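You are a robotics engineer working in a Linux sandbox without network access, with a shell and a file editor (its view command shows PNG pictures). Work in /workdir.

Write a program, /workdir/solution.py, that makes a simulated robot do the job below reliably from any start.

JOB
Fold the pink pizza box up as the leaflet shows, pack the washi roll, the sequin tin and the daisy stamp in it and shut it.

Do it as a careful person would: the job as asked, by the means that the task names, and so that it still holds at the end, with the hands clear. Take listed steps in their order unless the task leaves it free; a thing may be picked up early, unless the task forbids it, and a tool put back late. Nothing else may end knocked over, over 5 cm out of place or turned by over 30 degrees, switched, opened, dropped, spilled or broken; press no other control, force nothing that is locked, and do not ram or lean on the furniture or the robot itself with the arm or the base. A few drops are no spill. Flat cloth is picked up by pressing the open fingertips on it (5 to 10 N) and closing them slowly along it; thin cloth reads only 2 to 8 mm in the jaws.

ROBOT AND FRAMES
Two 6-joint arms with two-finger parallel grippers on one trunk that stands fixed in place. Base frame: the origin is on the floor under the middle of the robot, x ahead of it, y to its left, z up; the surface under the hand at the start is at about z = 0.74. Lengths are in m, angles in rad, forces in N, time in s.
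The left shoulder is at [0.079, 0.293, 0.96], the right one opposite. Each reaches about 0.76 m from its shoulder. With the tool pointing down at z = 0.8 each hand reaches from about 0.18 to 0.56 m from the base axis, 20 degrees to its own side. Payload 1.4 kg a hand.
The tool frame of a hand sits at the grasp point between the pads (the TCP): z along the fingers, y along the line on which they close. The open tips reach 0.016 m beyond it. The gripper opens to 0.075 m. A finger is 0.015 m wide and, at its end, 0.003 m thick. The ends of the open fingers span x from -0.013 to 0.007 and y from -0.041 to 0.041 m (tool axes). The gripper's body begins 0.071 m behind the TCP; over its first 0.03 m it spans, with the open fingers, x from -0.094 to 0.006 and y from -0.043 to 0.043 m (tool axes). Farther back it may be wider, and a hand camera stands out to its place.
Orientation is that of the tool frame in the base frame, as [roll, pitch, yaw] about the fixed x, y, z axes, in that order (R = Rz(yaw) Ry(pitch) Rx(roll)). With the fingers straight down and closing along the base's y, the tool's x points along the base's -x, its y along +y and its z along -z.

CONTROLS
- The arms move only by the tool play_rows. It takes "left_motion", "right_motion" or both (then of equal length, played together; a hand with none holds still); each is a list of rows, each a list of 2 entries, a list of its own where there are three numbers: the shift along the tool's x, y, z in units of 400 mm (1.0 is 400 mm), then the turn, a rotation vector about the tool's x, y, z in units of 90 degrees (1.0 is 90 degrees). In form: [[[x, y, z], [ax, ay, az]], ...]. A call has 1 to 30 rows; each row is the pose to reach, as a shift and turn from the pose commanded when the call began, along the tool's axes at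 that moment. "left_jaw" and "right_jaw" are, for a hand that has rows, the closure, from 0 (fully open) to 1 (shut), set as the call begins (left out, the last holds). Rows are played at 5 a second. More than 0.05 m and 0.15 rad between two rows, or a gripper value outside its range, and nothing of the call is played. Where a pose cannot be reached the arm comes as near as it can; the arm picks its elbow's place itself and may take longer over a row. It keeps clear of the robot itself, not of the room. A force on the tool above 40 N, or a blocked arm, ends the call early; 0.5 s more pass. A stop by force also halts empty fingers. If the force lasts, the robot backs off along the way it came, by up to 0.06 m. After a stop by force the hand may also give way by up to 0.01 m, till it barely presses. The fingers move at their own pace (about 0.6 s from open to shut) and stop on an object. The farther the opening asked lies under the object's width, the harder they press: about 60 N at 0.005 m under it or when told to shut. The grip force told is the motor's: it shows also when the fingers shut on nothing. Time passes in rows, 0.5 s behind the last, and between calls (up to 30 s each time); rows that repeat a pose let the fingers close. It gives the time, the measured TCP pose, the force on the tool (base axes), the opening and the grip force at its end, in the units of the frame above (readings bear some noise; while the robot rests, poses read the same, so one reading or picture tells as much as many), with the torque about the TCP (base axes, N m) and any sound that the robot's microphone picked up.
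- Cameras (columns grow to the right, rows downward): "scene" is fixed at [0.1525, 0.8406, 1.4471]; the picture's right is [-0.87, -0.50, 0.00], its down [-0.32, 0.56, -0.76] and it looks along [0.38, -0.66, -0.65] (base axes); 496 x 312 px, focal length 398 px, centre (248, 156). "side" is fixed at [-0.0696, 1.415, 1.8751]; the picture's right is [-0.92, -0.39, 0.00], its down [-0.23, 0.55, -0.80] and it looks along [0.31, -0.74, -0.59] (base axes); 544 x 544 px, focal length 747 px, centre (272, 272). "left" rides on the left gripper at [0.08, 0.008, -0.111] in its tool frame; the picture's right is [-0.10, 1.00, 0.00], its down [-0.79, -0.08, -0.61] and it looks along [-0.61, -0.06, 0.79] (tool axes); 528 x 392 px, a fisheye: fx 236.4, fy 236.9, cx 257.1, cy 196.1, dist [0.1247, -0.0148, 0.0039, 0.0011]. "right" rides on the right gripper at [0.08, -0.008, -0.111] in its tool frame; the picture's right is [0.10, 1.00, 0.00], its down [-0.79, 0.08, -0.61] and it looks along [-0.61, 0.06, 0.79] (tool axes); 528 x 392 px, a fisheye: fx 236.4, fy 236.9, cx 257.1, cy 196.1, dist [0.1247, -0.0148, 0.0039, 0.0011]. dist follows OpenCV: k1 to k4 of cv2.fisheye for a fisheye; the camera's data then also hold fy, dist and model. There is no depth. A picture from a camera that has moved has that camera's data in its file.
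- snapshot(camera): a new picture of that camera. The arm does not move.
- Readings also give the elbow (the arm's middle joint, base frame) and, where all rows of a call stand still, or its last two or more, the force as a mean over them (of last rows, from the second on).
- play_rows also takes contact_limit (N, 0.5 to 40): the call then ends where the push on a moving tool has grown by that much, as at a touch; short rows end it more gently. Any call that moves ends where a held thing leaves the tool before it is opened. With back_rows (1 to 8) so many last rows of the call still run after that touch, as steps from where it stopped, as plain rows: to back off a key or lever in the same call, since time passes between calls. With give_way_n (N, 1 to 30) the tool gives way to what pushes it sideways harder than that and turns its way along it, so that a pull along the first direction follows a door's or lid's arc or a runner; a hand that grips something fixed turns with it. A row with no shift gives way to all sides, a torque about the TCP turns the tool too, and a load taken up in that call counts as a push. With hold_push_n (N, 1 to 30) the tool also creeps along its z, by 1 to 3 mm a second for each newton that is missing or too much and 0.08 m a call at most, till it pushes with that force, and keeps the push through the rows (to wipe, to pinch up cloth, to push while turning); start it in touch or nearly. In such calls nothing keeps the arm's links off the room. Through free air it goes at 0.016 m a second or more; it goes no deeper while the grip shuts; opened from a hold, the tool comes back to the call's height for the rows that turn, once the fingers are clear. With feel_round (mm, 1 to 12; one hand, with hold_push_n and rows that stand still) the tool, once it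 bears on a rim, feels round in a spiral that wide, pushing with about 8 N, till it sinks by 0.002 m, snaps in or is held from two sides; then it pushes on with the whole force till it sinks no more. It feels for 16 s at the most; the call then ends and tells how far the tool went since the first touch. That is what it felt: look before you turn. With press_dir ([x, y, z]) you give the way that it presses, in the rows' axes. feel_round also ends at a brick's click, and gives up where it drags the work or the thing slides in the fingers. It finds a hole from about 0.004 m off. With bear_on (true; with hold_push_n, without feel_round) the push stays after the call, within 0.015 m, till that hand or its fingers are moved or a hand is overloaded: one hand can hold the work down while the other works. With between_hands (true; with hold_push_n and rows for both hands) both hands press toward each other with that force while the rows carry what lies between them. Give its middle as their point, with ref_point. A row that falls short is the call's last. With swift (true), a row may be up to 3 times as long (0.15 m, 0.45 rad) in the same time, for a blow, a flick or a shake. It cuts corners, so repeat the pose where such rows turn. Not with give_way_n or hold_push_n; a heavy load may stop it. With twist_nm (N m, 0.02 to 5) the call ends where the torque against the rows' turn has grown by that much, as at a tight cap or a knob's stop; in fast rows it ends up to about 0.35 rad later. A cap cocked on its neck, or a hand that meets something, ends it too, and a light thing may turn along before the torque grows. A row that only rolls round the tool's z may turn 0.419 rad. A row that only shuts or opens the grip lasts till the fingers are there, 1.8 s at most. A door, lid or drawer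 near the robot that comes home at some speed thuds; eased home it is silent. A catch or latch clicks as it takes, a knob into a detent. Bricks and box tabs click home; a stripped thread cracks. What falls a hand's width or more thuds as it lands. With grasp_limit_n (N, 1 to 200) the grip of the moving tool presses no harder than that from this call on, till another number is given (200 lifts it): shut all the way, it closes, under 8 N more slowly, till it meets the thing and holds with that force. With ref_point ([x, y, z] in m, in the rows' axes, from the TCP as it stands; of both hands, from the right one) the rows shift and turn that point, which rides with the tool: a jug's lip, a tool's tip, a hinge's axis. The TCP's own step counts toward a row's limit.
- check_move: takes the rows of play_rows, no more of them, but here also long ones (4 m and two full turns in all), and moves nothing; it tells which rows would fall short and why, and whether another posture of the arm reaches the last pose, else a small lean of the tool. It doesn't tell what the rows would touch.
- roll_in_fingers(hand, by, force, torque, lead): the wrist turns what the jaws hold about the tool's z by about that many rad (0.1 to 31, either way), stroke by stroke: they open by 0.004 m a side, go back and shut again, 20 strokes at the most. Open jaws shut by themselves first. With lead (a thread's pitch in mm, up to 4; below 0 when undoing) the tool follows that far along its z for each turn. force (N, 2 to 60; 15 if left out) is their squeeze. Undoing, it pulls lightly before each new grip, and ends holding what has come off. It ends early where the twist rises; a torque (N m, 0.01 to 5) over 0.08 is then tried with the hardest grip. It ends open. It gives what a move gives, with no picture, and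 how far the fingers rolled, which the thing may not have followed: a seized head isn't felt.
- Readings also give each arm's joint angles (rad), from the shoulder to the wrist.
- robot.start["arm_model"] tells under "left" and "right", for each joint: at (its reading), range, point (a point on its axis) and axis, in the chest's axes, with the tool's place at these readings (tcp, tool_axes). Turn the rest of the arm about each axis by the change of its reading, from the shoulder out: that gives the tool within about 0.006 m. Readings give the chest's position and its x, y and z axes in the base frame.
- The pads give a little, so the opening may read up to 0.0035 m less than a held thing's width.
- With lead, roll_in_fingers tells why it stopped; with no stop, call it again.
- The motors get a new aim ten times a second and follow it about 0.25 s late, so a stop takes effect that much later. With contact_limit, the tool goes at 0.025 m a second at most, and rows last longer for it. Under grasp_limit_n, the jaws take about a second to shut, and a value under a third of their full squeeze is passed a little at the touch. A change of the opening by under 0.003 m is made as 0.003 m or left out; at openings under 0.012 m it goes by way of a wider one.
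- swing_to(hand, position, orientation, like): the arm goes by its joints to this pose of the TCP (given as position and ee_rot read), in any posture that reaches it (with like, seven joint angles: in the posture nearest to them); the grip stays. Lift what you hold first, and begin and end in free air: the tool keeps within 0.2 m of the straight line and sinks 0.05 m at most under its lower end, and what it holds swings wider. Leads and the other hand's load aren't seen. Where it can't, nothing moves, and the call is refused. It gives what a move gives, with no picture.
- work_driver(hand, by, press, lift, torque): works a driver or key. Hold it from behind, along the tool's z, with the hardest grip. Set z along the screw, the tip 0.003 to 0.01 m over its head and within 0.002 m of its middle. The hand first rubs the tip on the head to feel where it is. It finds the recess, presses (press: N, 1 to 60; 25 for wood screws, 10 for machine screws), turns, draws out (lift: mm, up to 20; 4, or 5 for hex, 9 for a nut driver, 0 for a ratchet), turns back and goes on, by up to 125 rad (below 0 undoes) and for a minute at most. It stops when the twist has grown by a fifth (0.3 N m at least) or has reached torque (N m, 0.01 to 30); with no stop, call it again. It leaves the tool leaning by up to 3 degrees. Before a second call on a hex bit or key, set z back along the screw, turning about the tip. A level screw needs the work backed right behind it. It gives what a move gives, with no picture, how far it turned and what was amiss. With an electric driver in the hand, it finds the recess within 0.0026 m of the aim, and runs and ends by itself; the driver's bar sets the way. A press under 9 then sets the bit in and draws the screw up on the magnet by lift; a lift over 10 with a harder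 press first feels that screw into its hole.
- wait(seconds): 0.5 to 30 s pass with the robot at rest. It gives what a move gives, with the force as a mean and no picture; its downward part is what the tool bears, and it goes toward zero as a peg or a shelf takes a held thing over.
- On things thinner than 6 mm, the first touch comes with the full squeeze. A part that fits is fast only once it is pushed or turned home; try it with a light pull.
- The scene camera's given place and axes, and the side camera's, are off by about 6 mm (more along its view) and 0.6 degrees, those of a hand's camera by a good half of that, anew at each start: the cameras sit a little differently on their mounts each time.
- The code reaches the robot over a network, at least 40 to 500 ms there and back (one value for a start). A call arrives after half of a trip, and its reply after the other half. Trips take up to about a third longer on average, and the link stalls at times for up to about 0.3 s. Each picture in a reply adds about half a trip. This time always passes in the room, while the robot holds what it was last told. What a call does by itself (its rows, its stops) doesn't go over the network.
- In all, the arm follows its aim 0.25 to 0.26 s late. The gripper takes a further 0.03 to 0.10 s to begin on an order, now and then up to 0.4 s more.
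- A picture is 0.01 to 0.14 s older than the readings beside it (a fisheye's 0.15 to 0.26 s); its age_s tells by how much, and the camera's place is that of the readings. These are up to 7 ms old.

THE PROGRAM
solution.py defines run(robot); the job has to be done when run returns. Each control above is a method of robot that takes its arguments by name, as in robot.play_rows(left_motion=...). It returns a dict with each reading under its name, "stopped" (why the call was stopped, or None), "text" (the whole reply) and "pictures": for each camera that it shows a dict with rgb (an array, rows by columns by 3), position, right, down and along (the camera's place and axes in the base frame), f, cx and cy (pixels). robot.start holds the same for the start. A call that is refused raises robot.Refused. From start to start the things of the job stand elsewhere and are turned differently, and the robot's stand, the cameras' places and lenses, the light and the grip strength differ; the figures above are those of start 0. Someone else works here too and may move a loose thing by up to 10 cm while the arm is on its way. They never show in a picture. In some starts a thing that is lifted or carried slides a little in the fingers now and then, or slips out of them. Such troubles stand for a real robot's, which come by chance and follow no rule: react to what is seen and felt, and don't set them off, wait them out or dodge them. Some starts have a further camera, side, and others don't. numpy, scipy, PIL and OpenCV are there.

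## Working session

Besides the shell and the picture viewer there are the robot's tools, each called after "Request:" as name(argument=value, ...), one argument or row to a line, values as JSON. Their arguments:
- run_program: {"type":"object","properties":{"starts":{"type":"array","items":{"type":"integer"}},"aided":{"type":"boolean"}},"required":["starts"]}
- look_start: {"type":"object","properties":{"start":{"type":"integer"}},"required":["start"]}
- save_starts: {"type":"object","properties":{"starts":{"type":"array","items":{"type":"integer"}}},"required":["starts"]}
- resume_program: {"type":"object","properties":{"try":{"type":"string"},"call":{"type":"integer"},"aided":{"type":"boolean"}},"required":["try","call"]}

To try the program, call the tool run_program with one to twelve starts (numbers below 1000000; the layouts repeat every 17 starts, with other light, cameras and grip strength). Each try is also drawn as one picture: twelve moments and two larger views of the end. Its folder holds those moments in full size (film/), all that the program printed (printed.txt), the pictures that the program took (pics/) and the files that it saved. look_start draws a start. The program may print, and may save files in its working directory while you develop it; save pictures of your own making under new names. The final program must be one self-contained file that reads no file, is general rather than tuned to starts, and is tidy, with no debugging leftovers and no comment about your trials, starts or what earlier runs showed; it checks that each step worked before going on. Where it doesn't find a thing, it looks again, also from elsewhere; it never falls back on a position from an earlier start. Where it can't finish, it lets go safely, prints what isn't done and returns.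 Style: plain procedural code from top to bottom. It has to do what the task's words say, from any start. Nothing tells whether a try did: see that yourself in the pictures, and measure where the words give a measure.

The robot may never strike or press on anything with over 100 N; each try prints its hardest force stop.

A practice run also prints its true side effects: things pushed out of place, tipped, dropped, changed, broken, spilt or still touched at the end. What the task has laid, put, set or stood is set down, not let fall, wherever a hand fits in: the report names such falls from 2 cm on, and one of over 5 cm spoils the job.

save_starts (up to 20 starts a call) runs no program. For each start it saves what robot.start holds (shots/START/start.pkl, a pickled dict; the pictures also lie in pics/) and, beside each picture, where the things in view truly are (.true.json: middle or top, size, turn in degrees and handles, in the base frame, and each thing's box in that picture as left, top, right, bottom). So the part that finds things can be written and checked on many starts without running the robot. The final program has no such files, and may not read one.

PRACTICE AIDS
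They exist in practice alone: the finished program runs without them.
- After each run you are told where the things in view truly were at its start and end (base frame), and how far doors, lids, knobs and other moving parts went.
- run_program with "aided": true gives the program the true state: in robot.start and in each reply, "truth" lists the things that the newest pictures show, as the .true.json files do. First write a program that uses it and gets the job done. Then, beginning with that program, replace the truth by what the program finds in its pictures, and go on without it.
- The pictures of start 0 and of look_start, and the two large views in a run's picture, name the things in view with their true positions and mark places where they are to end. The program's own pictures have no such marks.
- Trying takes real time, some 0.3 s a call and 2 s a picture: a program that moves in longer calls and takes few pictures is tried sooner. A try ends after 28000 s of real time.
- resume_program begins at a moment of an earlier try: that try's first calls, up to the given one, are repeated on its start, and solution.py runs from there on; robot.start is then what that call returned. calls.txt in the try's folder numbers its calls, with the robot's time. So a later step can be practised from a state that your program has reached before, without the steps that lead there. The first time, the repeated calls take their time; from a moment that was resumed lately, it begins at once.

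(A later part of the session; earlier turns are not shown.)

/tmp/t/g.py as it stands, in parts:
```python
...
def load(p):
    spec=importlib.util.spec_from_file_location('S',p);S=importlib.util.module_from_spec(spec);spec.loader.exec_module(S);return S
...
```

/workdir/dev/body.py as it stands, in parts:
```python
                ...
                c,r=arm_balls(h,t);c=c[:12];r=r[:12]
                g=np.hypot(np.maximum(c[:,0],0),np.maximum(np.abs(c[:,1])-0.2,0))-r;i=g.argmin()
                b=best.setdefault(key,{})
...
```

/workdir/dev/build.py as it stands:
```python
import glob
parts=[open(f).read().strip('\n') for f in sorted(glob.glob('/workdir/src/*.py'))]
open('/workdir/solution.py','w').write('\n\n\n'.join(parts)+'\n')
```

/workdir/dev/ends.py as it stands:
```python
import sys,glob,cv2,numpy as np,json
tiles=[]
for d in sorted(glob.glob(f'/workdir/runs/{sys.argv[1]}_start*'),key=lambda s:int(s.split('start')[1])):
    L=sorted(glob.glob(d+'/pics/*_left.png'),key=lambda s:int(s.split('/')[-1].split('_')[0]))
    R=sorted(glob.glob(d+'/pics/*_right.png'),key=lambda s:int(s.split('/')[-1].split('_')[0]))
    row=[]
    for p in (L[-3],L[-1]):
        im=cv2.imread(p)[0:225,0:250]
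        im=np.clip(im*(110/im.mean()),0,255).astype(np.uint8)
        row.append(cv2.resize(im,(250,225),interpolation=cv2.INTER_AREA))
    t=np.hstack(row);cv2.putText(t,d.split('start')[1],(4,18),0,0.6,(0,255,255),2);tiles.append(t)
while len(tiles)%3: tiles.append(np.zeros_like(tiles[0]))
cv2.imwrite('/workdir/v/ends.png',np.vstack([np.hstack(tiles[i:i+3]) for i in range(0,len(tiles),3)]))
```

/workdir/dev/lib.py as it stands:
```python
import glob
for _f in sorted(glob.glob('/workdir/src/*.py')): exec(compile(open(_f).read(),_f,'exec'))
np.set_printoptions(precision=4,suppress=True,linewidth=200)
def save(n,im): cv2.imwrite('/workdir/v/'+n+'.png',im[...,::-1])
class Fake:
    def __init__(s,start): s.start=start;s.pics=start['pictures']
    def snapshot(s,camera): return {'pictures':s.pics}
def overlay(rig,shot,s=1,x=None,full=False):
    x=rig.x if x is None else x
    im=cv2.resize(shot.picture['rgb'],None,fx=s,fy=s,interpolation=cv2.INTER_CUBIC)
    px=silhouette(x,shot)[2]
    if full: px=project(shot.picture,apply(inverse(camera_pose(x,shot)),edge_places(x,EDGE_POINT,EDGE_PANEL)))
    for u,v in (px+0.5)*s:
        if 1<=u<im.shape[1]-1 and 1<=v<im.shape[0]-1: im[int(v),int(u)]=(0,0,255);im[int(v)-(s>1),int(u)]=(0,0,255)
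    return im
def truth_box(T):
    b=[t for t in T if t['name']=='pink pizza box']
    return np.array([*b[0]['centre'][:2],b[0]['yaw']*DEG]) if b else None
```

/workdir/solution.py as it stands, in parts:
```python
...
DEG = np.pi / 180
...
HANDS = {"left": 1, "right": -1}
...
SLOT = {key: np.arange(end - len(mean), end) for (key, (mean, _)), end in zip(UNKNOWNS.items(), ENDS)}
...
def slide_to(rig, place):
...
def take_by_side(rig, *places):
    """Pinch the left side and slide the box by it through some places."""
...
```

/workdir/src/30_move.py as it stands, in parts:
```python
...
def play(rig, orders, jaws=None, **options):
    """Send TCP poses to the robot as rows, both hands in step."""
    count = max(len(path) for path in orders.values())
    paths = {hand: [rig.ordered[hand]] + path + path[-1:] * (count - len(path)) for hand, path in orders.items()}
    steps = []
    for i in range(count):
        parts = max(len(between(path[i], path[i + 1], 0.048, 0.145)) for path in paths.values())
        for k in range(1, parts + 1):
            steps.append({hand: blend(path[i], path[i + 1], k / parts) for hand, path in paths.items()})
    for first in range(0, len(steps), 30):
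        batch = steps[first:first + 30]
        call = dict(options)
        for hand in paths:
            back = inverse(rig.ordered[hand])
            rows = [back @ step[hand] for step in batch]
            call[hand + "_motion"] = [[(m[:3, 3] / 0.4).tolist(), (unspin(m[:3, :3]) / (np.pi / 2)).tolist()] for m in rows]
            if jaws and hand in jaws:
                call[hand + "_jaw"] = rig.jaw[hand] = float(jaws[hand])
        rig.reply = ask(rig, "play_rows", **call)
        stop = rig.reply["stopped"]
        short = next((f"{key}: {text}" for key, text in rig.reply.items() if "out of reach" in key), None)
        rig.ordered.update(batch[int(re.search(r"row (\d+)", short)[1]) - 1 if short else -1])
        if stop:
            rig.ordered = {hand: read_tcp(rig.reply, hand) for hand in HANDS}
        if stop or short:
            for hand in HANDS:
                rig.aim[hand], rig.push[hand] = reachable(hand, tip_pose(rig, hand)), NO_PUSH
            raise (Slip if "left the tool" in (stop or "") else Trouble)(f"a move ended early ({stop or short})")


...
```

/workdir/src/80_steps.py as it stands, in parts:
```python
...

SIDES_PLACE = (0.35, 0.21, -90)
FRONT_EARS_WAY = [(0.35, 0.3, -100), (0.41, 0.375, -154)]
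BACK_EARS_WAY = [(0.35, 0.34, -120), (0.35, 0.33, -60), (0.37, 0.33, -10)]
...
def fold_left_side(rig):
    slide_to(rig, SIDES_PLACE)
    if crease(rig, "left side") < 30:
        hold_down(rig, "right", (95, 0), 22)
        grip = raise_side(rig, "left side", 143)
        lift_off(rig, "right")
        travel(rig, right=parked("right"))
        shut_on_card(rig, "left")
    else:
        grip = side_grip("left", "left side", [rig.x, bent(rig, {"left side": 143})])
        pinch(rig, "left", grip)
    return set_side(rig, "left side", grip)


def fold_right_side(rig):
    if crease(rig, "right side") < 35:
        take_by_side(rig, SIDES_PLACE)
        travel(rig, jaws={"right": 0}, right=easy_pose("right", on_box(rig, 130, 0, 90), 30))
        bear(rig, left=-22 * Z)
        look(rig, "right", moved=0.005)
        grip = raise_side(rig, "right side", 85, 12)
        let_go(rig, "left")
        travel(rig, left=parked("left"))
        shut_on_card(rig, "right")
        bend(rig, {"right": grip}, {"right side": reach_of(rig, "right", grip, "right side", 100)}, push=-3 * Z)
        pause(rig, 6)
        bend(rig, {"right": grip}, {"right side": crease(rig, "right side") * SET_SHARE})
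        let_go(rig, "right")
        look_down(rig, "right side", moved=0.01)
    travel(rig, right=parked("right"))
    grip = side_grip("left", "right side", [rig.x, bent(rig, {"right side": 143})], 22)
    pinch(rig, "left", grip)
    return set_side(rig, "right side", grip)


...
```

```bash
cd /workdir && sed -e 's/g=np.hypot(np.maximum(c\[:,0\],0),np.maximum(np.abs(c\[:,1\])-0.2,0))-r;/g=np.hypot(np.maximum(c[:,0]-0.154,0),np.maximum(c[:,2]-0.84,0))-r;/' -e 's/g<0.185/g<0.03/' dev/body.py > dev/body2.py && python3 dev/body2.py 096 098 105 2>&1 | cut -c1-240
```

```text
('left', 'learn_arms', 'travel') 43 69 52 71 22 135 86 23 24 35 48 72 94 24 76 76 30 43 69 52 72 23 136 86 94 76 76 | 096_start38 21 ball 10 [146. 251. 884.]
('left', 'fold_left_side', 'raise_side', 'get_under') 25 34 28 26 22 18 32 16 27 32 22 27 25 33 43 23 24 26 32 29 28 18 19 30 33 45 23 | 096_start41 44 ball 10 [192. 341. 847.]
('left', 'fold_left_side', 'raise_side', 'go') 30 40 34 33 28 24 39 23 33 44 28 32 30 43 63 27 35 32 37 36 36 24 25 40 43 65 27 | 096_start41 46 ball 10 [199. 359. 838.]
('right', 'fold_right_side', 'raise_side', 'get_under') 39 26 36 28 43 35 32 42 36 39 37 26 30 32 30 35 34 37 27 36 28 41 34 32 36 33 34 | 096_start35 93 ball 10 [198.  76. 858.]
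('left', 'fold_right_side', 'pinch', 'travel') 23 32 19 27 19 27 24 15 20 23 28 35 30 32 23 29 25 21 33 20 25 20 28 24 36 31 26 | 096_start41 89 ball 10 [187.  37. 857.]
('left', 'fold_right_side', 'pinch', 'go') 29 37 25 32 25 32 30 21 26 29 34 39 35 38 29 35 31 27 38 26 31 25 33 29 41 36 32 | 096_start41 90 ball 10 [194.  46. 856.]
('left', 'fold_right_side', 'set_side', 'bend') 27 34 29 30 27 27 31 26 34 26 30 27 30 40 28 30 28 27 34 26 29 26 28 28 36 33 24 | 105_start83 125 ball 10 [200. 228. 837.]
('right', 'raise_front_wall', 'get_under') 30 19 27 13 33 24 20 30 30 29 22 13 21 27 22 25 22 28 19 29 14 31 27 21 25 23 26 | 096_start37 214 ball 10 [188. 180. 847.]
('right', 'raise_front_wall', 'go') 39 29 37 24 43 34 31 40 39 39 32 23 31 37 33 36 32 37 28 39 24 41 38 32 35 33 36 | 096_start45 244 ball 10 [194. 172. 859.]
('right', 'roll_inner_wall', 'roll_over') 43 31 46 38 49 45 46 47 41 44 43 27 38 37 39 41 42 42 28 44 37 48 45 40 39 44 39 | 096_start45 277 ball 10 [202.  91. 846.]
('right', 'roll_inner_wall', 'seat_tabs', 'bear') 19 6 28 15 36 32 21 35 22 27 25 9 23 17 23 25 24 25 5 26 15 28 32 27 21 27 27 | 098_start52 270 ball 10 [181.  73. 805.]
('right', 'raise_back_wall', 'hold_front', 'pinch') 36 25 38 33 44 38 38 42 36 36 36 20 33 30 34 29 34 35 22 36 32 41 40 36 34 37 29 | 096_start45 307 ball 10 [196. 127. 819.]
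('left', 'raise_back_wall', 'travel') -6 13 -1 -1 -7 -11 2 -18 -9 -3 -6 7 13 15 17 12 12 11 25 11 16 8 7 13 19 23 16 | 096_start41 272 ball 10 [158. 453. 841.]
('left', 'raise_back_wall', 'go') 9 28 13 14 6 4 16 -4! 6 11 8 22 28 28 32 27 26 25 40 25 31 21 21 27 34 38 31 | 096_start41 273 ball 10 [168. 449. 851.]
('left', 'raise_back_wall', 'sweep') 29 49 33 35 26 25 36 21 31 31 29 43 48 47 52 47 45 44 60 45 51 40 41 47 53 57 51 | 096_start41 299 ball 10 [185. 436. 869.]
('right', 'pack', 'set_box_down', 'bend') 43 33 47 40 50 44 45 48 43 44 28 37 37 41 40 41 42 33 45 39 48 45 45 40 44 40 | 096_start45 379 ball 10 [204.  80. 840.]
('right', 'pack', 'set_box_down', 'let_go') 43 33 47 39 50 44 45 48 43 44 28 37 37 41 39 41 42 33 45 39 47 45 44 40 44 39 | 096_start45 382 ball 10 [204.  81. 840.]
('right', 'pack', 'pick_up', 'go') 53 52 98 280 23 176 72 44 17 109 95 191 154 217 157 151 63 50 98 281 22 163 73 186 215 156 | 096_start43 376 ball 10 [ 189. -151.  857.]
('right', 'pack', 'pick_up', 'touch_down') 50 48 95 279 18 174 69 40 11 106 93 189 152 215 155 149 60 47 95 279 17 160 70 184 214 154 | 096_start43 378 ball 10 [ 187. -152.  823.]
('right', 'pack', 'pick_up', 'set_jaw') 50 48 95 279 18 174 69 40 11 106 93 189 152 215 155 149 60 47 95 279 17 160 70 184 214 154 | 096_start43 379 ball 10 [ 187. -152.  823.]
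('right', 'pack', 'travel') 60 59 87 78 27 86 81 51 23 80 72 77 85 79 90 82 70 58 86 77 27 85 82 80 84 89 | 096_start43 380 ball 10 [ 198. -148.  849.]
('right', 'shut_lid', 'set_box_down', 'hold_front') 43 32 49 41 54 45 46 48 41 43 28 31 42 37 45 41 42 34 49 38 44 44 46 36 45 40 | 096_start45 452 ball 10 [204.  80. 820.]
('left', 'withdraw', 'set_jaw') 257 -2 159 | 096_start41 274 ball 10 [169. 442. 853.]
('left', 'withdraw', 'go') 266 1 177 | 096_start41 275 ball 10 [162. 458. 862.]
```

```bash
cd /workdir && python3 dev/ends.py 118; ls runs/118_start88/pics | tail -32 | grep png | tr '\n' ' '; echo; ls runs/118_start98/pics | grep png | tr '\n' ' ' | cut -c900-2200; echo; sed -n '300,385p' runs/118_start98/calls.txt | tr '\n' ';' | sed 's/ s play_rows//g'
```

```text
443_right.png 449_left.png 450_right.png 458_left.png 459_right.png 461_left.png 462_right.png 464_right.png 470_left.png 471_right.png 478_left.png 479_right.png 489_left.png 490_right.png 516_left.png 517_right.png 
.png 435_left.png 436_right.png 448_left.png 449_right.png 455_left.png 456_right.png 458_left.png 459_right.png 461_right.png 467_left.png 468_right.png 476_left.png 477_right.png 479_left.png 480_right.png 482_right.png 488_left.png 489_right.png 496_left.png 497_right.png 500_left.png 501_right.png 503_right.png 509_left.png 510_right.png 517_left.png 518_right.png 528_left.png 529_right.png 555_left.png 556_right.png 

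300 830.8;301 831.0 s snapshot;302 831.2 s snapshot;303 838.5;304 842.5;305 844.0;306 845.5;307 847.4;308 848.5;309 850.6;310 852.7;311 853.8;312 856.1;313 859.9;314 860.1 s snapshot;315 860.4 s snapshot;316 874.5;317 879.9;318 881.6;319 883.1;320 884.6;321 890.3 s wait;322 892.4;323 894.4;324 900.0;325 900.2 s snapshot;326 900.5 s snapshot;327 908.6;328 910.9;329 913.2;330 916.8;331 919.0;332 919.1 s snapshot;333 922.5;334 926.5;335 928.6;336 930.1;337 933.4;338 936.7;339 943.4 s wait;340 946.8;341 948.5;342 951.4;343 951.6 s snapshot;344 956.1;345 959.1;346 960.8;347 961.0 s snapshot;348 961.3 s snapshot;349 971.7;350 974.4;351 976.7;352 978.8;353 985.8;354 988.5;355 996.2 s wait;356 1000.9;357 1002.0;358 1003.6;359 1005.4;360 1010.5;361 1010.7 s snapshot;362 1011.0 s snapshot;363 1015.3;364 1018.2;365 1019.9;366 1020.1 s snapshot;367 1020.4 s snapshot;368 1027.6;369 1029.9;370 1032.2;371 1039.3;372 1042.2;373 1050.0 s wait;374 1054.4;375 1055.5;376 1057.2;377 1059.2;378 1063.0;379 1063.1 s snapshot;380 1063.4 s snapshot;381 1067.5;382 1071.8;383 1073.6;384 1073.8 s snapshot;385 1074.0 s snapshot;
```

View /workdir/v/ends.png

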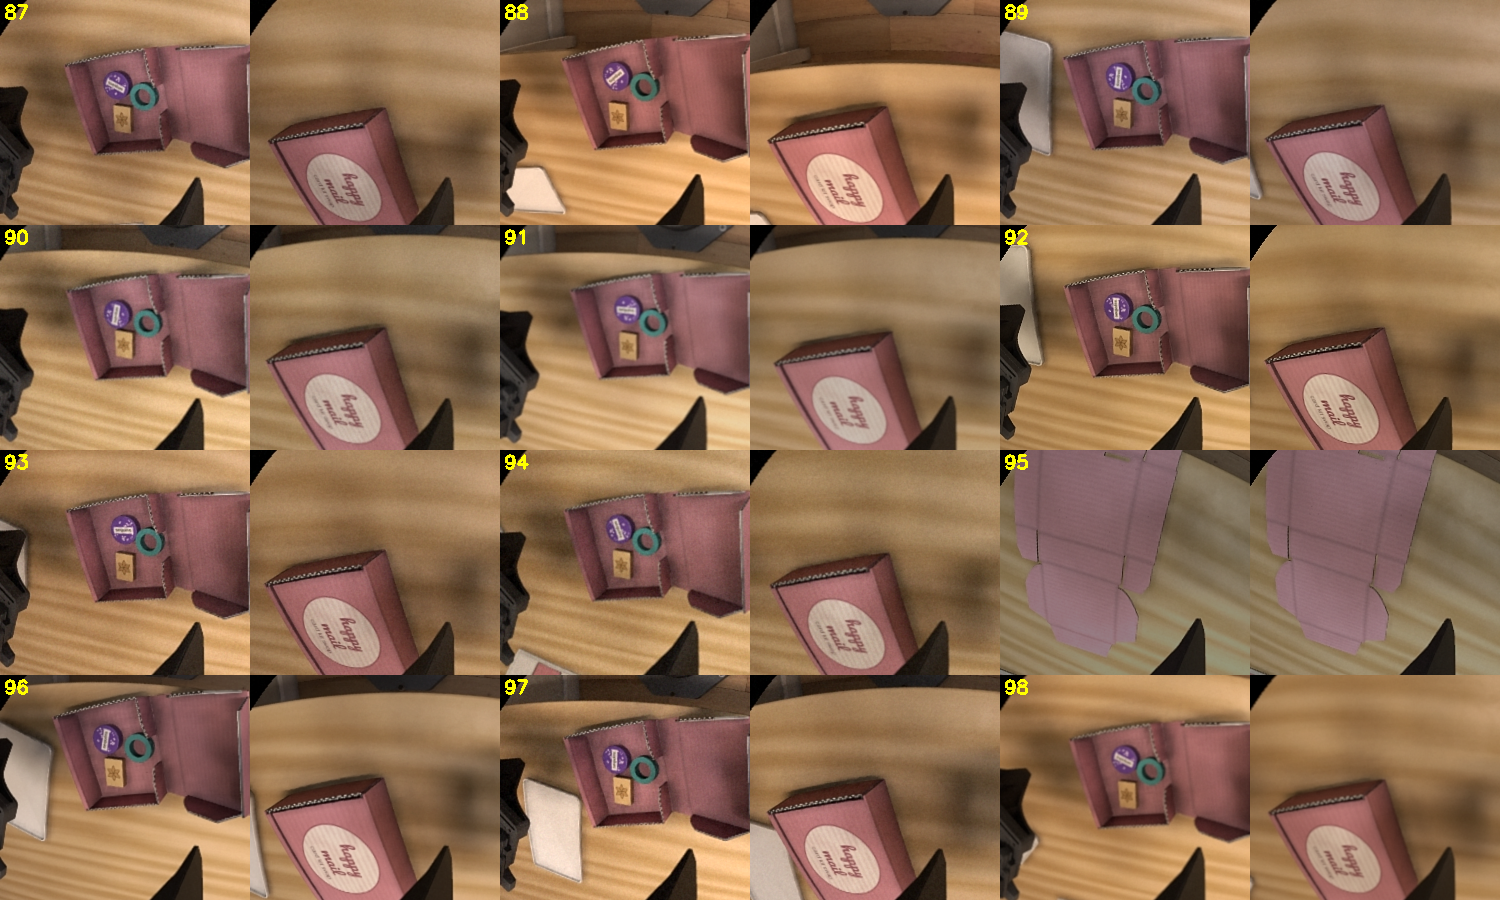

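```bash
cd /workdir && python3 - <<'E'
p='src/80_steps.py';s=open(p).read()
s=s.replace("SIDES_PLACE = (0.35, 0.21, -90)\n","LEFT_SIDE_PLACE = (0.355, 0.222, -95)\nRIGHT_SIDE_PLACE = (0.35, 0.21, -90)\n")
s=s.replace("slide_to(rig, SIDES_PLACE)","slide_to(rig, LEFT_SIDE_PLACE)").replace("take_by_side(rig, SIDES_PLACE)","take_by_side(rig, RIGHT_SIDE_PLACE)")
open(p,'w').write(s)
p='src/30_move.py';s=open(p).read()
s=s.replace("""        if stop or short:
            for hand in HANDS:
""","""        if stop or short:
            for hand in HANDS if stop else paths:
""")
open(p,'w').write(s)
E
grep -n "SIDES_PLACE" src/*.py; printf "import sys; sys.path.insert(0,'/workdir/dev')\nfrom full import dev_run\ndef run(robot):\n    dev_run(robot,stop=3)\n" > solution.py
```

```text
(no output)
```

Request:
run_program(
  starts=[95,94,97,98,89,90],
  aided=true,
)

```text
start 95: the program ran to its end; ended at 366 s after 144 calls; force stops 0; side effects: none; picture: runs/120_start95/film.png
truly, at the start (base frame, m): pink pizza box middle [0.415, 0.132, 0.741], turned -28.0 degrees; washi roll middle [0.412, -0.124, 0.752], turned -61.0 degrees; pink pizza box inside top [0.416, 0.134, 0.743], turned -28.0 degrees; sequin tin middle [0.487, -0.111, 0.752], turned -49.0 degrees; daisy stamp middle [0.54, -0.058, 0.753], turned -69.0 degrees; pink pizza box left side middle [0.326, 0.179, 0.741], turned to -0.0 degrees (shut 90.0, open 0.0); pink pizza box left front ear middle [0.282, 0.095, 0.741], turned to -0.0 degrees (shut 90.0, open 0.0); pink pizza box front wall middle [0.372, 0.05, 0.741], turned to -0.0 degrees (shut 90.0, open 0.0); pink pizza box wall top middle [0.36, 0.026, 0.741], turned to -0.0 degrees (shut 90.0, open 0.0); pink pizza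 box left back ear middle [0.369, 0.261, 0.741], turned to 0.0 degrees (shut 90.0, open 0.0); pink pizza box inner wall middle [0.347, 0.002, 0.741], turned to 0.0 degrees (shut 90.0, open 0.0); pink pizza box back wall middle [0.459, 0.215, 0.741], turned to -0.0 degrees (shut 90.0, open 0.0); pink pizza box right side middle [0.505, 0.086, 0.741], turned to -0.0 degrees (shut 90.0, open 0.0); pink pizza box right front ear middle [0.461, 0.002, 0.741], turned to -0.0 degrees (shut 90.0, open 0.0); pink pizza box left lid wing middle [0.421, 0.337, 0.741], turned to 0.0 degrees (shut 90.0, open 0.0); pink pizza box right back ear middle [0.547, 0.168, 0.741], turned to 0.0 degrees (shut 90.0, open 0.0)
truly, at the end (base frame, m): pink pizza box middle [0.348, 0.213, 0.742], turned -90.0 degrees; washi roll middle [0.412, -0.124, 0.752], turned -61.0 degrees; pink pizza box inside top [0.349, 0.213, 0.743], turned -90.0 degrees; sequin tin middle [0.487, -0.111, 0.752], turned -49.0 degrees; daisy stamp middle [0.54, -0.058, 0.753], turned -69.0 degrees; pink pizza box left side middle [0.347, 0.292, 0.766], turned to 83.9 degrees (shut 90.0, open 0.0); pink pizza box left front ear middle [0.252, 0.292, 0.765], turned to -1.0 degrees (shut 90.0, open 0.0); pink pizza box right side middle [0.348, 0.134, 0.766], turned to 83.8 degrees (shut 90.0, open 0.0); pink pizza box right front ear middle [0.253, 0.133, 0.765], turned to -1.1 degrees (shut 90.0, open 0.0); pink pizza box left back ear middle [0.44, 0.293, 0.765], turned to -1.0 degrees (shut 90.0, open 0.0); pink pizza box right back ear middle [0.441, 0.134, 0.765], turned to -1.1 degrees (shut 90.0, open 0.0); pink pizza box front wall middle [0.254, 0.212, 0.742], turned to 0.0 degrees (shut 90.0, open 0.0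); pink pizza box wall top middle [0.227, 0.212, 0.742], turned to 0.1 degrees (shut 90.0, open 0.0); pink pizza box back wall middle [0.441, 0.214, 0.742], turned to -0.0 degrees (shut 90.0, open 0.0); pink pizza box inner wall middle [0.2, 0.212, 0.742], turned to 0.0 degrees (shut 90.0, open 0.0); goods tray middle [0.481, -0.1, 0.746], turned -61.0 degrees
truly, parts that move: pink pizza box left side turns from 90 (shut) to 0 (open) degrees: -0 at the start, -0 to 142.1 on the way, 83.9 at the end; pink pizza box left front ear turns from 90 (shut) to 0 (open) degrees: -0 at the start, -12.1 to 0.3 on the way, -1 at the end; pink pizza box front wall turns from 90 (shut) to 0 (open) degrees: -0 at the start, -0 to 1.4 on the way, 0 at the end; pink pizza box wall top turns from 90 (shut) to 0 (open) degrees: -0 at the start, -0 to 0.1 on the way, 0.1 at the end; pink pizza box left back ear turns from 90 (shut) to 0 (open) degrees: 0 at the start, -12.4 to 0.3 on the way, -1 at the end; pink pizza box inner wall turns from 90 (shut) to 0 (open) degrees: 0 at the start, 0 to 0 on the way, 0 at the end; pink pizza box back wall turns from 90 (shut) to 0 (open) degrees: -0 at the start, -0.5 to 2 on the way, -0 at the end; pink pizza box right side turns from 90 (shut) to 0 (open) degrees: -0 at the start, -0 to 142.2 on the way, 83.8 at the end
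all steps done | retries: 0

start 94: the program ran to its end; ended at 298 s after 122 calls; force stops 0; side effects: none; picture: runs/120_start94/film.png
truly, at the start (base frame, m): pink pizza box middle [0.398, 0.118, 0.741], turned -132.0 degrees; washi roll middle [0.24, -0.28, 0.752], turned -53.0 degrees; pink pizza box inside top [0.4, 0.117, 0.743], turned -132.0 degrees; sequin tin middle [0.312, -0.256, 0.752], turned -41.0 degrees; daisy stamp middle [0.358, -0.197, 0.753], turned -61.0 degrees; goods tray middle [0.305, -0.247, 0.746], turned -53.0 degrees; pink pizza box right side middle [0.331, 0.043, 0.741], turned to -0.0 degrees (shut 90.0, open 0.0); pink pizza box right front ear middle [0.261, 0.106, 0.741], turned to -0.0 degrees (shut 90.0, open 0.0); pink pizza box right back ear middle [0.401, -0.019, 0.741], turned to 0.0 degrees (shut 90.0, open 0.0); pink pizza box front wall middle [0.329, 0.18, 0.741], turned to -0.0 degrees (shut 90.0, open 0.0); pink pizza box wall top middle [0.308, 0.198, 0.741], turned to -0.0 degrees (shut 90.0, open 0.0); pink pizza box right lid wing middle [0.476, -0.072, 0.741], turned to 0.0 degrees (shut 90.0, open 0.0); pink pizza box inner wall middle [0.288, 0.216, 0.741], turned to 0.0 degrees (shut 90.0, open 0.0); pink pizza box back wall middle [0.468, 0.056, 0.741], turned to -0.0 degrees (shut 90.0, open 0.0); pink pizza box left side middle [0.466, 0.193, 0.741], turned to -0.0 degrees (shut 90.0, open 0.0); pink pizza box left front ear middle [0.395, 0.256, 0.741], turned to -0.0 degrees (shut 90.0, open 0.0)
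truly, at the end (base frame, m): pink pizza box middle [0.352, 0.217, 0.742], turned -91.0 degrees; washi roll middle [0.24, -0.28, 0.752], turned -53.0 degrees; pink pizza box inside top [0.354, 0.217, 0.743], turned -91.0 degrees; sequin tin middle [0.312, -0.256, 0.752], turned -41.0 degrees; daisy stamp middle [0.358, -0.197, 0.753], turned -61.0 degrees; pink pizza box left side middle [0.353, 0.296, 0.766], turned to 83.8 degrees (shut 90.0, open 0.0); pink pizza box left front ear middle [0.258, 0.297, 0.765], turned to -1.0 degrees (shut 90.0, open 0.0); pink pizza box right side middle [0.351, 0.138, 0.766], turned to 83.8 degrees (shut 90.0, open 0.0); pink pizza box right front ear middle [0.257, 0.138, 0.765], turned to -1.1 degrees (shut 90.0, open 0.0); pink pizza box left back ear middle [0.446, 0.295, 0.765], turned to -1.0 degrees (shut 90.0, open 0.0); pink pizza box right back ear middle [0.444, 0.136, 0.765], turned to -1.1 degrees (shut 90.0, open 0.0); pink pizza box front wall middle [0.259, 0.218, 0.742], turned to 0.3 degrees (shut 90.0, open 0.0); pink pizza box wall top middle [0.232, 0.218, 0.742], turned to 0.0 degrees (shut 90.0, open 0.0); pink pizza box inner wall middle [0.205, 0.218, 0.742], turned to -0.0 degrees (shut 90.0, open 0.0); pink pizza box back wall middle [0.446, 0.216, 0.742], turned to -0.1 degrees (shut 90.0, open 0.0); pink pizza box left lid wing middle [0.537, 0.305, 0.742], turned to 0.6 degrees (shut 90.0, open 0.0)
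truly, parts that move: pink pizza box right side turns from 90 (shut) to 0 (open) degrees: -0 at the start, -0 to 143 on the way, 83.8 at the end; pink pizza box right front ear turns from 90 (shut) to 0 (open) degrees: -0 at the start, -14 to 0.9 on the way, -1.1 at the end; pink pizza box right back ear turns from 90 (shut) to 0 (open) degrees: 0 at the start, -14.3 to 0.4 on the way, -1.1 at the end; pink pizza box front wall turns from 90 (shut) to 0 (open) degrees: -0 at the start, -0 to 1.1 on the way, 0.3 at the end; pink pizza box wall top turns from 90 (shut) to 0 (open) degrees: -0 at the start, -0 to -0 on the way, 0 at the end; pink pizza box right lid wing turns from 90 (shut) to 0 (open) degrees: 0 at the start, 0 to 0.9 on the way, 0.8 at the end; pink pizza box inner wall turns from 90 (shut) to 0 (open) degrees: 0 at the start, 0 to 0 on the way, -0 at the end; pink pizza box back wall turns from 90 (shut) to 0 (open) degrees: -0 at the start, -0.5 to 1.9 on the way, -0.1 at the end
all steps done | retries: 0

start 97: the program ran to its end; ended at 359 s after 144 calls; force stops 0; side effects: none; picture: runs/120_start97/film.png
truly, at the start (base frame, m): pink pizza box middle [0.477, 0.243, 0.741], turned 16.0 degrees; washi roll middle [0.566, -0.067, 0.752], turned 75.0 degrees; pink pizza box inside top [0.476, 0.244, 0.743], turned 16.0 degrees; sequin tin middle [0.503, -0.025, 0.752], turned 87.0 degrees; daisy stamp middle [0.428, -0.026, 0.753], turned 67.0 degrees; pink pizza box left side middle [0.38, 0.215, 0.741], turned to -0.0 degrees (shut 90.0, open 0.0); pink pizza box left back ear middle [0.355, 0.304, 0.741], turned to 0.0 degrees (shut 90.0, open 0.0); pink pizza box left front ear middle [0.407, 0.124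, 0.741], turned to -0.0 degrees (shut 90.0, open 0.0); goods tray middle [0.5, -0.037, 0.746], turned 75.0 degrees; pink pizza box front wall middle [0.503, 0.153, 0.741], turned to -0.0 degrees (shut 90.0, open 0.0); pink pizza box back wall middle [0.451, 0.332, 0.741], turned to -0.0 degrees (shut 90.0, open 0.0); pink pizza box wall top middle [0.51, 0.127, 0.741], turned to -0.0 degrees (shut 90.0, open 0.0); pink pizza box left lid wing middle [0.339, 0.395, 0.741], turned to 0.0 degrees (shut 90.0, open 0.0); pink pizza box inner wall middle [0.518, 0.101, 0.741], turned to 0.0 degrees (shut 90.0, open 0.0); pink pizza box lid middle [0.427, 0.417, 0.741], turned to 0.0 degrees (shut 90.0, open 0.0); pink pizza box right side middle [0.574, 0.271, 0.741], turned to -0.0 degrees (shut 90.0, open 0.0)
truly, at the end (base frame, m): pink pizza box middle [0.352, 0.21, 0.742], turned -90.0 degrees; washi roll middle [0.565, -0.069, 0.752], turned 77.0 degrees; pink pizza box inside top [0.353, 0.21, 0.743], turned -90.0 degrees; sequin tin middle [0.501, -0.029, 0.752], turned 89.0 degrees; daisy stamp middle [0.426, -0.032, 0.753], turned 69.0 degrees; pink pizza box left side middle [0.351, 0.289, 0.766], turned to 83.7 degrees (shut 90.0, open 0.0); pink pizza box left front ear middle [0.256, 0.289, 0.765], turned to -1.0 degrees (shut 90.0, open 0.0); pink pizza box right side middle [0.352, 0.131, 0.766], turned to 83.7 degrees (shut 90.0, open 0.0); pink pizza box right front ear middle [0.257, 0.13, 0.765], turned to -1.1 degrees (shut 90.0, open 0.0); pink pizza box left back ear middle [0.444, 0.29, 0.765], turned to -1.0 degrees (shut 90.0, open 0.0); pink pizza box right back ear middle [0.445, 0.131, 0.765], turned to -1.1 degrees (shut 90.0, open 0.0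); pink pizza box front wall middle [0.258, 0.21, 0.742], turned to 0.0 degrees (shut 90.0, open 0.0); pink pizza box wall top middle [0.231, 0.21, 0.742], turned to 0.2 degrees (shut 90.0, open 0.0); goods tray middle [0.498, -0.041, 0.746], turned 77.0 degrees; pink pizza box back wall middle [0.445, 0.21, 0.742], turned to 0.0 degrees (shut 90.0, open 0.0); pink pizza box inner wall middle [0.204, 0.21, 0.742], turned to 0.0 degrees (shut 90.0, open 0.0)
truly, parts that move: pink pizza box left side turns from 90 (shut) to 0 (open) degrees: -0 at the start, -0 to 141.8 on the way, 83.7 at the end; pink pizza box left back ear turns from 90 (shut) to 0 (open) degrees: 0 at the start, -11.6 to 0.2 on the way, -1 at the end; pink pizza box left front ear turns from 90 (shut) to 0 (open) degrees: -0 at the start, -11.3 to 0.4 on the way, -1 at the end; pink pizza box front wall turns from 90 (shut) to 0 (open) degrees: -0 at the start, -0 to 0.9 on the way, 0 at the end; pink pizza box back wall turns from 90 (shut) to 0 (open) degrees: -0 at the start, -0.3 to 1.5 on the way, 0 at the end; pink pizza box wall top turns from 90 (shut) to 0 (open) degrees: -0 at the start, -0 to 0.3 on the way, 0.2 at the end; pink pizza box left lid wing turns from 90 (shut) to 0 (open) degrees: 0 at the start, 0 to 0.4 on the way, 0.4 at the end; pink pizza box inner wall turns from 90 (shut) to 0 (open) degrees: 0 at the start, 0 to 0.1 on the way, 0 at the end
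all steps done | retries: 0

start 98: the program ran to its end; ended at 292 s after 111 calls; force stops 0; side effects: none; picture: runs/120_start98/film.png
truly, at the start (base frame, m): pink pizza box middle [0.365, 0.073, 0.741], turned -83.0 degrees; washi roll middle [0.55, -0.173, 0.752], turned 131.0 degrees; pink pizza box inside top [0.366, 0.073, 0.743], turned -83.0 degrees; sequin tin middle [0.48, -0.202, 0.752], turned 143.0 degrees; daisy stamp middle [0.439, -0.264, 0.753], turned 123.0 degrees; pink pizza box front wall middle [0.272, 0.061, 0.741], turned to -0.0 degrees (shut 90.0, open 0.0); pink pizza box wall top middle [0.245, 0.058, 0.741], turned to -0.0 degrees (shut 90.0, open 0.0); pink pizza box inner wall middle [0.218, 0.055, 0.741], turned to 0.0 degrees (shut 90.0, open 0.0); pink pizza box right front ear middle [0.283, -0.039, 0.741], turned to -0.0 degrees (shut 90.0, open 0.0); pink pizza box left front ear middle [0.258, 0.161, 0.741], turned to -0.0 degrees (shut 90.0, open 0.0); pink pizza box right side middle [0.377, -0.027, 0.741], turned to -0.0 degrees (shut 90.0, open 0.0); pink pizza box left side middle [0.352, 0.173, 0.741], turned to -0.0 degrees (shut 90.0, open 0.0); pink pizza box back wall middle [0.457, 0.085, 0.741], turned to -0.0 degrees (shut 90.0, open 0.0); goods tray middle [0.488, -0.211, 0.746], turned 131.0 degrees; pink pizza box right back ear middle [0.469, -0.015, 0.741], turned to 0.0 degrees (shut 90.0, open 0.0); pink pizza box left back ear middle [0.444, 0.185, 0.741], turned to 0.0 degrees (shut 90.0, open 0.0)
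truly, at the end (base frame, m): pink pizza box middle [0.362, 0.214, 0.742], turned -90.0 degrees; washi roll middle [0.55, -0.173, 0.752], turned 131.0 degrees; pink pizza box inside top [0.364, 0.214, 0.743], turned -90.0 degrees; sequin tin middle [0.48, -0.202, 0.752], turned 143.0 degrees; pink pizza box left side middle [0.362, 0.293, 0.766], turned to 84.2 degrees (shut 90.0, open 0.0); pink pizza box left front ear middle [0.267, 0.294, 0.765], turned to -1.0 degrees (shut 90.0, open 0.0); pink pizza box right side middle [0.361, 0.135, 0.766], turned to 83.5 degrees (shut 90.0, open 0.0); pink pizza box right front ear middle [0.266, 0.135, 0.765], turned to -1.1 degrees (shut 90.0, open 0.0); pink pizza box left back ear middle [0.455, 0.293, 0.765], turned to -1.0 degrees (shut 90.0, open 0.0); pink pizza box right back ear middle [0.454, 0.134, 0.765], turned to -1.1 degrees (shut 90.0, open 0.0); pink pizza box front wall middle [0.269, 0.215, 0.742], turned to 0.0 degrees (shut 90.0, open 0.0); pink pizza box wall top middle [0.241, 0.215, 0.742], turned to 0.1 degrees (shut 90.0, open 0.0); pink pizza box inner wall middle [0.214, 0.215, 0.742], turned to 0.0 degrees (shut 90.0, open 0.0); pink pizza box back wall middle [0.455, 0.214, 0.742], turned to -0.0 degrees (shut 90.0, open 0.0); pink pizza box left lid wing middle [0.547, 0.303, 0.742], turned to 0.5 degrees (shut 90.0, open 0.0); pink pizza box right lid wing middle [0.545, 0.123, 0.742], turned to 0.5 degrees (shut 90.0, open 0.0)
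truly, parts that move: pink pizza box front wall turns from 90 (shut) to 0 (open) degrees: -0 at the start, -0 to 1 on the way, 0 at the end; pink pizza box wall top turns from 90 (shut) to 0 (open) degrees: -0 at the start, -0 to 0.1 on the way, 0.1 at the end; pink pizza box inner wall turns from 90 (shut) to 0 (open) degrees: 0 at the start, 0 to 0.1 on the way, 0 at the end; pink pizza box right front ear turns from 90 (shut) to 0 (open) degrees: -0 at the start, -11.9 to 0.5 on the way, -1.1 at the end; pink pizza box left front ear turns from 90 (shut) to 0 (open) degrees: -0 at the start, -13 to 0.3 on the way, -1 at the end; pink pizza box right side turns from 90 (shut) to 0 (open) degrees: -0 at the start, -0 to 142 on the way, 83.5 at the end; pink pizza box left side turns from 90 (shut) to 0 (open) degrees: -0 at the start, -0 to 142.5 on the way, 84.2 at the end; pink pizza box back wall turns from 90 (shut) to 0 (open) degrees: -0 at the start, -0.6 to 1.3 on the way, -0 at the end
all steps done | retries: 0

start 89: the program ran to its end; ended at 287 s after 111 calls; force stops 0; side effects: none; picture: runs/120_start89/film.png
truly, at the start (base frame, m): pink pizza box middle [0.273, 0.241, 0.741], turned -45.0 degrees; washi roll middle [0.293, -0.051, 0.752], turned -103.0 degrees; pink pizza box inside top [0.274, 0.243, 0.743], turned -45.0 degrees; sequin tin middle [0.357, -0.091, 0.752], turned -91.0 degrees; daisy stamp middle [0.432, -0.088, 0.753], turned -111.0 degrees; pink pizza box back wall middle [0.339, 0.307, 0.741], turned to -0.0 degrees (shut 90.0, open 0.0); pink pizza box left side middle [0.202, 0.313, 0.741], turned to -0.0 degrees (shut 90.0, open 0.0); goods tray middle [0.36, -0.079, 0.746], turned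 -103.0 degrees; pink pizza box left back ear middle [0.268, 0.378, 0.741], turned to 0.0 degrees (shut 90.0, open 0.0); pink pizza box right side middle [0.344, 0.17, 0.741], turned to -0.0 degrees (shut 90.0, open 0.0); pink pizza box right back ear middle [0.41, 0.236, 0.741], turned to 0.0 degrees (shut 90.0, open 0.0); pink pizza box front wall middle [0.207, 0.176, 0.741], turned to -0.0 degrees (shut 90.0, open 0.0); pink pizza box right front ear middle [0.277, 0.103, 0.741], turned to -0.0 degrees (shut 90.0, open 0.0); pink pizza box lid middle [0.401, 0.37, 0.741], turned to 0.0 degrees (shut 90.0, open 0.0); pink pizza box wall top middle [0.188, 0.156, 0.741], turned to -0.0 degrees (shut 90.0, open 0.0); pink pizza box left front ear middle [0.135, 0.245, 0.741], turned to -0.0 degrees (shut 90.0, open 0.0)
truly, at the end (base frame, m): pink pizza box middle [0.353, 0.22, 0.742], turned -90.0 degrees; washi roll middle [0.293, -0.051, 0.752], turned -103.0 degrees; pink pizza box inside top [0.355, 0.22, 0.743], turned -90.0 degrees; sequin tin middle [0.357, -0.091, 0.752], turned -91.0 degrees; daisy stamp middle [0.432, -0.088, 0.753], turned -111.0 degrees; pink pizza box left side middle [0.353, 0.298, 0.766], turned to 84.1 degrees (shut 90.0, open 0.0); pink pizza box left front ear middle [0.258, 0.299, 0.765], turned to -1.0 degrees (shut 90.0, open 0.0); pink pizza box right side middle [0.353, 0.14, 0.766], turned to 83.5 degrees (shut 90.0, open 0.0); pink pizza box right front ear middle [0.258, 0.14, 0.765], turned to -1.1 degrees (shut 90.0, open 0.0); pink pizza box left back ear middle [0.446, 0.299, 0.765], turned to -1.0 degrees (shut 90.0, open 0.0); goods tray middle [0.36, -0.079, 0.746], turned -103.0 degrees; pink pizza box right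 back ear middle [0.446, 0.14, 0.765], turned to -1.1 degrees (shut 90.0, open 0.0); pink pizza box front wall middle [0.26, 0.22, 0.742], turned to 0.0 degrees (shut 90.0, open 0.0); pink pizza box wall top middle [0.233, 0.22, 0.742], turned to -0.0 degrees (shut 90.0, open 0.0); pink pizza box back wall middle [0.446, 0.219, 0.742], turned to -0.0 degrees (shut 90.0, open 0.0); pink pizza box inner wall middle [0.206, 0.22, 0.742], turned to -0.0 degrees (shut 90.0, open 0.0)
truly, parts that move: pink pizza box back wall turns from 90 (shut) to 0 (open) degrees: -0 at the start, -0.5 to 1.6 on the way, -0 at the end; pink pizza box left side turns from 90 (shut) to 0 (open) degrees: -0 at the start, -0 to 142.4 on the way, 84.1 at the end; pink pizza box left back ear turns from 90 (shut) to 0 (open) degrees: 0 at the start, -12.9 to 0.4 on the way, -1 at the end; pink pizza box right side turns from 90 (shut) to 0 (open) degrees: -0 at the start, -0 to 142.5 on the way, 83.5 at the end; pink pizza box right back ear turns from 90 (shut) to 0 (open) degrees: 0 at the start, -13.2 to 0.5 on the way, -1.1 at the end; pink pizza box front wall turns from 90 (shut) to 0 (open) degrees: -0 at the start, -0 to 0.9 on the way, 0 at the end; pink pizza box right front ear turns from 90 (shut) to 0 (open) degrees: -0 at the start, -12.9 to 0.4 on the way, -1.1 at the end; pink pizza box lid turns from 90 (shut) to 0 (open) degrees: 0 at the start, -0.1 to 0 on the way, -0.1 at the end
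all steps done | retries: 0

start 90: the program ran to its end; ended at 351 s after 133 calls; force stops 0; side effects: none; picture: runs/120_start90/film.png
truly, at the start (base frame, m): pink pizza box middle [0.51, 0.081, 0.741], turned -46.0 degrees; washi roll middle [0.491, -0.198, 0.752], turned -138.0 degrees; pink pizza box inside top [0.511, 0.082, 0.743], turned -46.0 degrees; sequin tin middle [0.522, -0.267, 0.752], turned -126.0 degrees; daisy stamp middle [0.586, -0.307, 0.753], turned -146.0 degrees; pink pizza box left front ear middle [0.372, 0.088, 0.741], turned to -0.0 degrees (shut 90.0, open 0.0); pink pizza box inner wall middle [0.403, -0.021, 0.741], turned to 0.0 degrees (shut 90.0, open 0.0); pink pizza box wall top middle [0.423, -0.002, 0.741], turned to -0.0 degrees (shut 90.0, open 0.0); pink pizza box front wall middle [0.443, 0.017, 0.741], turned to -0.0 degrees (shut 90.0, open 0.0); pink pizza box left side middle [0.441, 0.154, 0.741], turned to -0.0 degrees (shut 90.0, open 0.0); goods tray middle [0.531, -0.259, 0.746], turned -138.0 degrees; pink pizza box right front ear middle [0.511, -0.057, 0.741], turned to -0.0 degrees (shut 90.0, open 0.0); pink pizza box left back ear middle [0.508, 0.218, 0.741], turned to 0.0 degrees (shut 90.0, open 0.0); pink pizza box back wall middle [0.578, 0.145, 0.741], turned to -0.0 degrees (shut 90.0, open 0.0); pink pizza box right side middle [0.58, 0.008, 0.741], turned to -0.0 degrees (shut 90.0, open 0.0); pink pizza box right back ear middle [0.647, 0.072, 0.741], turned to 0.0 degrees (shut 90.0, open 0.0)
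truly, at the end (base frame, m): pink pizza box middle [0.35, 0.215, 0.742], turned -90.0 degrees; washi roll middle [0.491, -0.198, 0.752], turned -138.0 degrees; pink pizza box inside top [0.352, 0.215, 0.743], turned -90.0 degrees; sequin tin middle [0.522, -0.267, 0.752], turned -126.0 degrees; daisy stamp middle [0.586, -0.307, 0.753], turned -146.0 degrees; pink pizza box left side middle [0.349, 0.294, 0.766], turned to 84.1 degrees (shut 90.0, open 0.0); pink pizza box left front ear middle [0.254, 0.294, 0.765], turned to -1.0 degrees (shut 90.0, open 0.0); pink pizza box right side middle [0.351, 0.136, 0.766], turned to 83.5 degrees (shut 90.0, open 0.0); pink pizza box right front ear middle [0.256, 0.135, 0.765], turned to -1.1 degrees (shut 90.0, open 0.0); pink pizza box left back ear middle [0.442, 0.295, 0.765], turned to -1.0 degrees (shut 90.0, open 0.0); pink pizza box right back ear middle [0.443, 0.136, 0.765], turned to -1.1 degrees (shut 90.0, open 0.0); pink pizza box front wall middle [0.257, 0.214, 0.741], turned to 0.0 degrees (shut 90.0, open 0.0); pink pizza box wall top middle [0.229, 0.214, 0.741], turned to -0.0 degrees (shut 90.0, open 0.0); pink pizza box back wall middle [0.443, 0.216, 0.742], turned to -0.0 degrees (shut 90.0, open 0.0); pink pizza box inner wall middle [0.202, 0.214, 0.741], turned to -0.0 degrees (shut 90.0, open 0.0); pink pizza box left lid wing middle [0.533, 0.307, 0.742], turned to 0.5 degrees (shut 90.0, open 0.0)
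truly, parts that move: pink pizza box left front ear turns from 90 (shut) to 0 (open) degrees: -0 at the start, -12.6 to 0.3 on the way, -1 at the end; pink pizza box inner wall turns from 90 (shut) to 0 (open) degrees: 0 at the start, 0 to 0 on the way, -0 at the end; pink pizza box wall top turns from 90 (shut) to 0 (open) degrees: -0 at the start, -0 to -0 on the way, -0 at the end; pink pizza box front wall turns from 90 (shut) to 0 (open) degrees: -0 at the start, -0 to 0.7 on the way, 0 at the end; pink pizza box left side turns from 90 (shut) to 0 (open) degrees: -0 at the start, -0 to 142.3 on the way, 84.1 at the end; pink pizza box right front ear turns from 90 (shut) to 0 (open) degrees: -0 at the start, -11.9 to 0.5 on the way, -1.1 at the end; pink pizza box left back ear turns from 90 (shut) to 0 (open) degrees: 0 at the start, -12.9 to 0.3 on the way, -1 at the end; pink pizza box back wall turns from 90 (shut) to 0 (open) degrees: -0 at the start, -0.1 to 1.5 on the way, -0 at the end
all steps done | retries: 0
```

```bash
cd /workdir; python3 dev/body2.py 120 2>&1 | cut -c1-200; python3 - <<'E'
import sys,pickle,glob; sys.path.insert(0,'/workdir/dev')
from harness import *
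for d in sorted(glob.glob('/workdir/runs/120*')):
    L=pickle.load(open(d+'/log.pkl','rb'))
    n=sum(1 for e in L if [x[0] for x in e['stack']][-5:-2]==['slide_once','look','<listcomp>'] or ([x[0] for x in e['stack']][3:5]==['slide_once','look'] and e['kw'].get('camera')=='left'))
    e=[e for e in L if 'raise_side' in [x[0] for x in e['stack']]][0]
    F=max(np.linalg.norm(e['r'].get(h+'_wrist_force',[0])) for e in L for h in HANDS if 'get_under' in [x[0] for x in e['stack']])
    print(d[-7:],'slides',n,np.round(e['rig']['x'][SLOT['box']]*[1e3,1e3,1/DEG]),'max F',round(F,1))
E
python3 dev/build.py; python3 -c "import solution"; cp solution.py old/solution_121.py; cp -r src old/src_121; md5sum solution.py; diff solution.py old/solution_118.py
```

```text
('left', 'learn_arms', 'travel') 24 135 35 47 94 24 | 120_start89 21 ball 10 [143. 253. 886.]
('left', 'fold_left_side', 'raise_side', 'get_under') 25 33 45 37 42 37 | 120_start89 55 ball 10 [199. 324. 854.]
('left', 'fold_right_side', 'pinch', 'travel') 22 29 32 24 37 36 | 120_start89 100 ball 10 [193.  44. 860.]
('left', 'fold_right_side', 'pinch', 'go') 28 35 36 30 42 42 | 120_start89 101 ball 10 [200.  53. 859.]
('left', 'fold_right_side', 'set_side', 'bend') 30 30 32 27 37 41 | 120_start95 136 ball 10 [203. 231. 815.]
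start89 slides 2 [345. 214. -91.] max F 29.1
start90 slides 4 [353. 223. -92.] max F 27.4
start94 slides 3 [361. 213. -95.] max F 28.2
start95 slides 5 [361. 219. -89.] max F 27.7
start97 slides 5 [358. 217. -91.] max F 28.3
start98 slides 2 [348. 228. -93.] max F 27.0
ad92d6604f896e2cea044016c8c39616  solution.py
349c349
<             for hand in HANDS if stop else paths:
---
>             for hand in HANDS:
1400,1401c1400
< LEFT_SIDE_PLACE = (0.355, 0.222, -95)
< RIGHT_SIDE_PLACE = (0.35, 0.21, -90)
---
> SIDES_PLACE = (0.35, 0.21, -90)
1451c1450
<     slide_to(rig, LEFT_SIDE_PLACE)
---
>     slide_to(rig, SIDES_PLACE)
1466c1465
<         take_by_side(rig, RIGHT_SIDE_PLACE)
---
>         take_by_side(rig, SIDES_PLACE)
```

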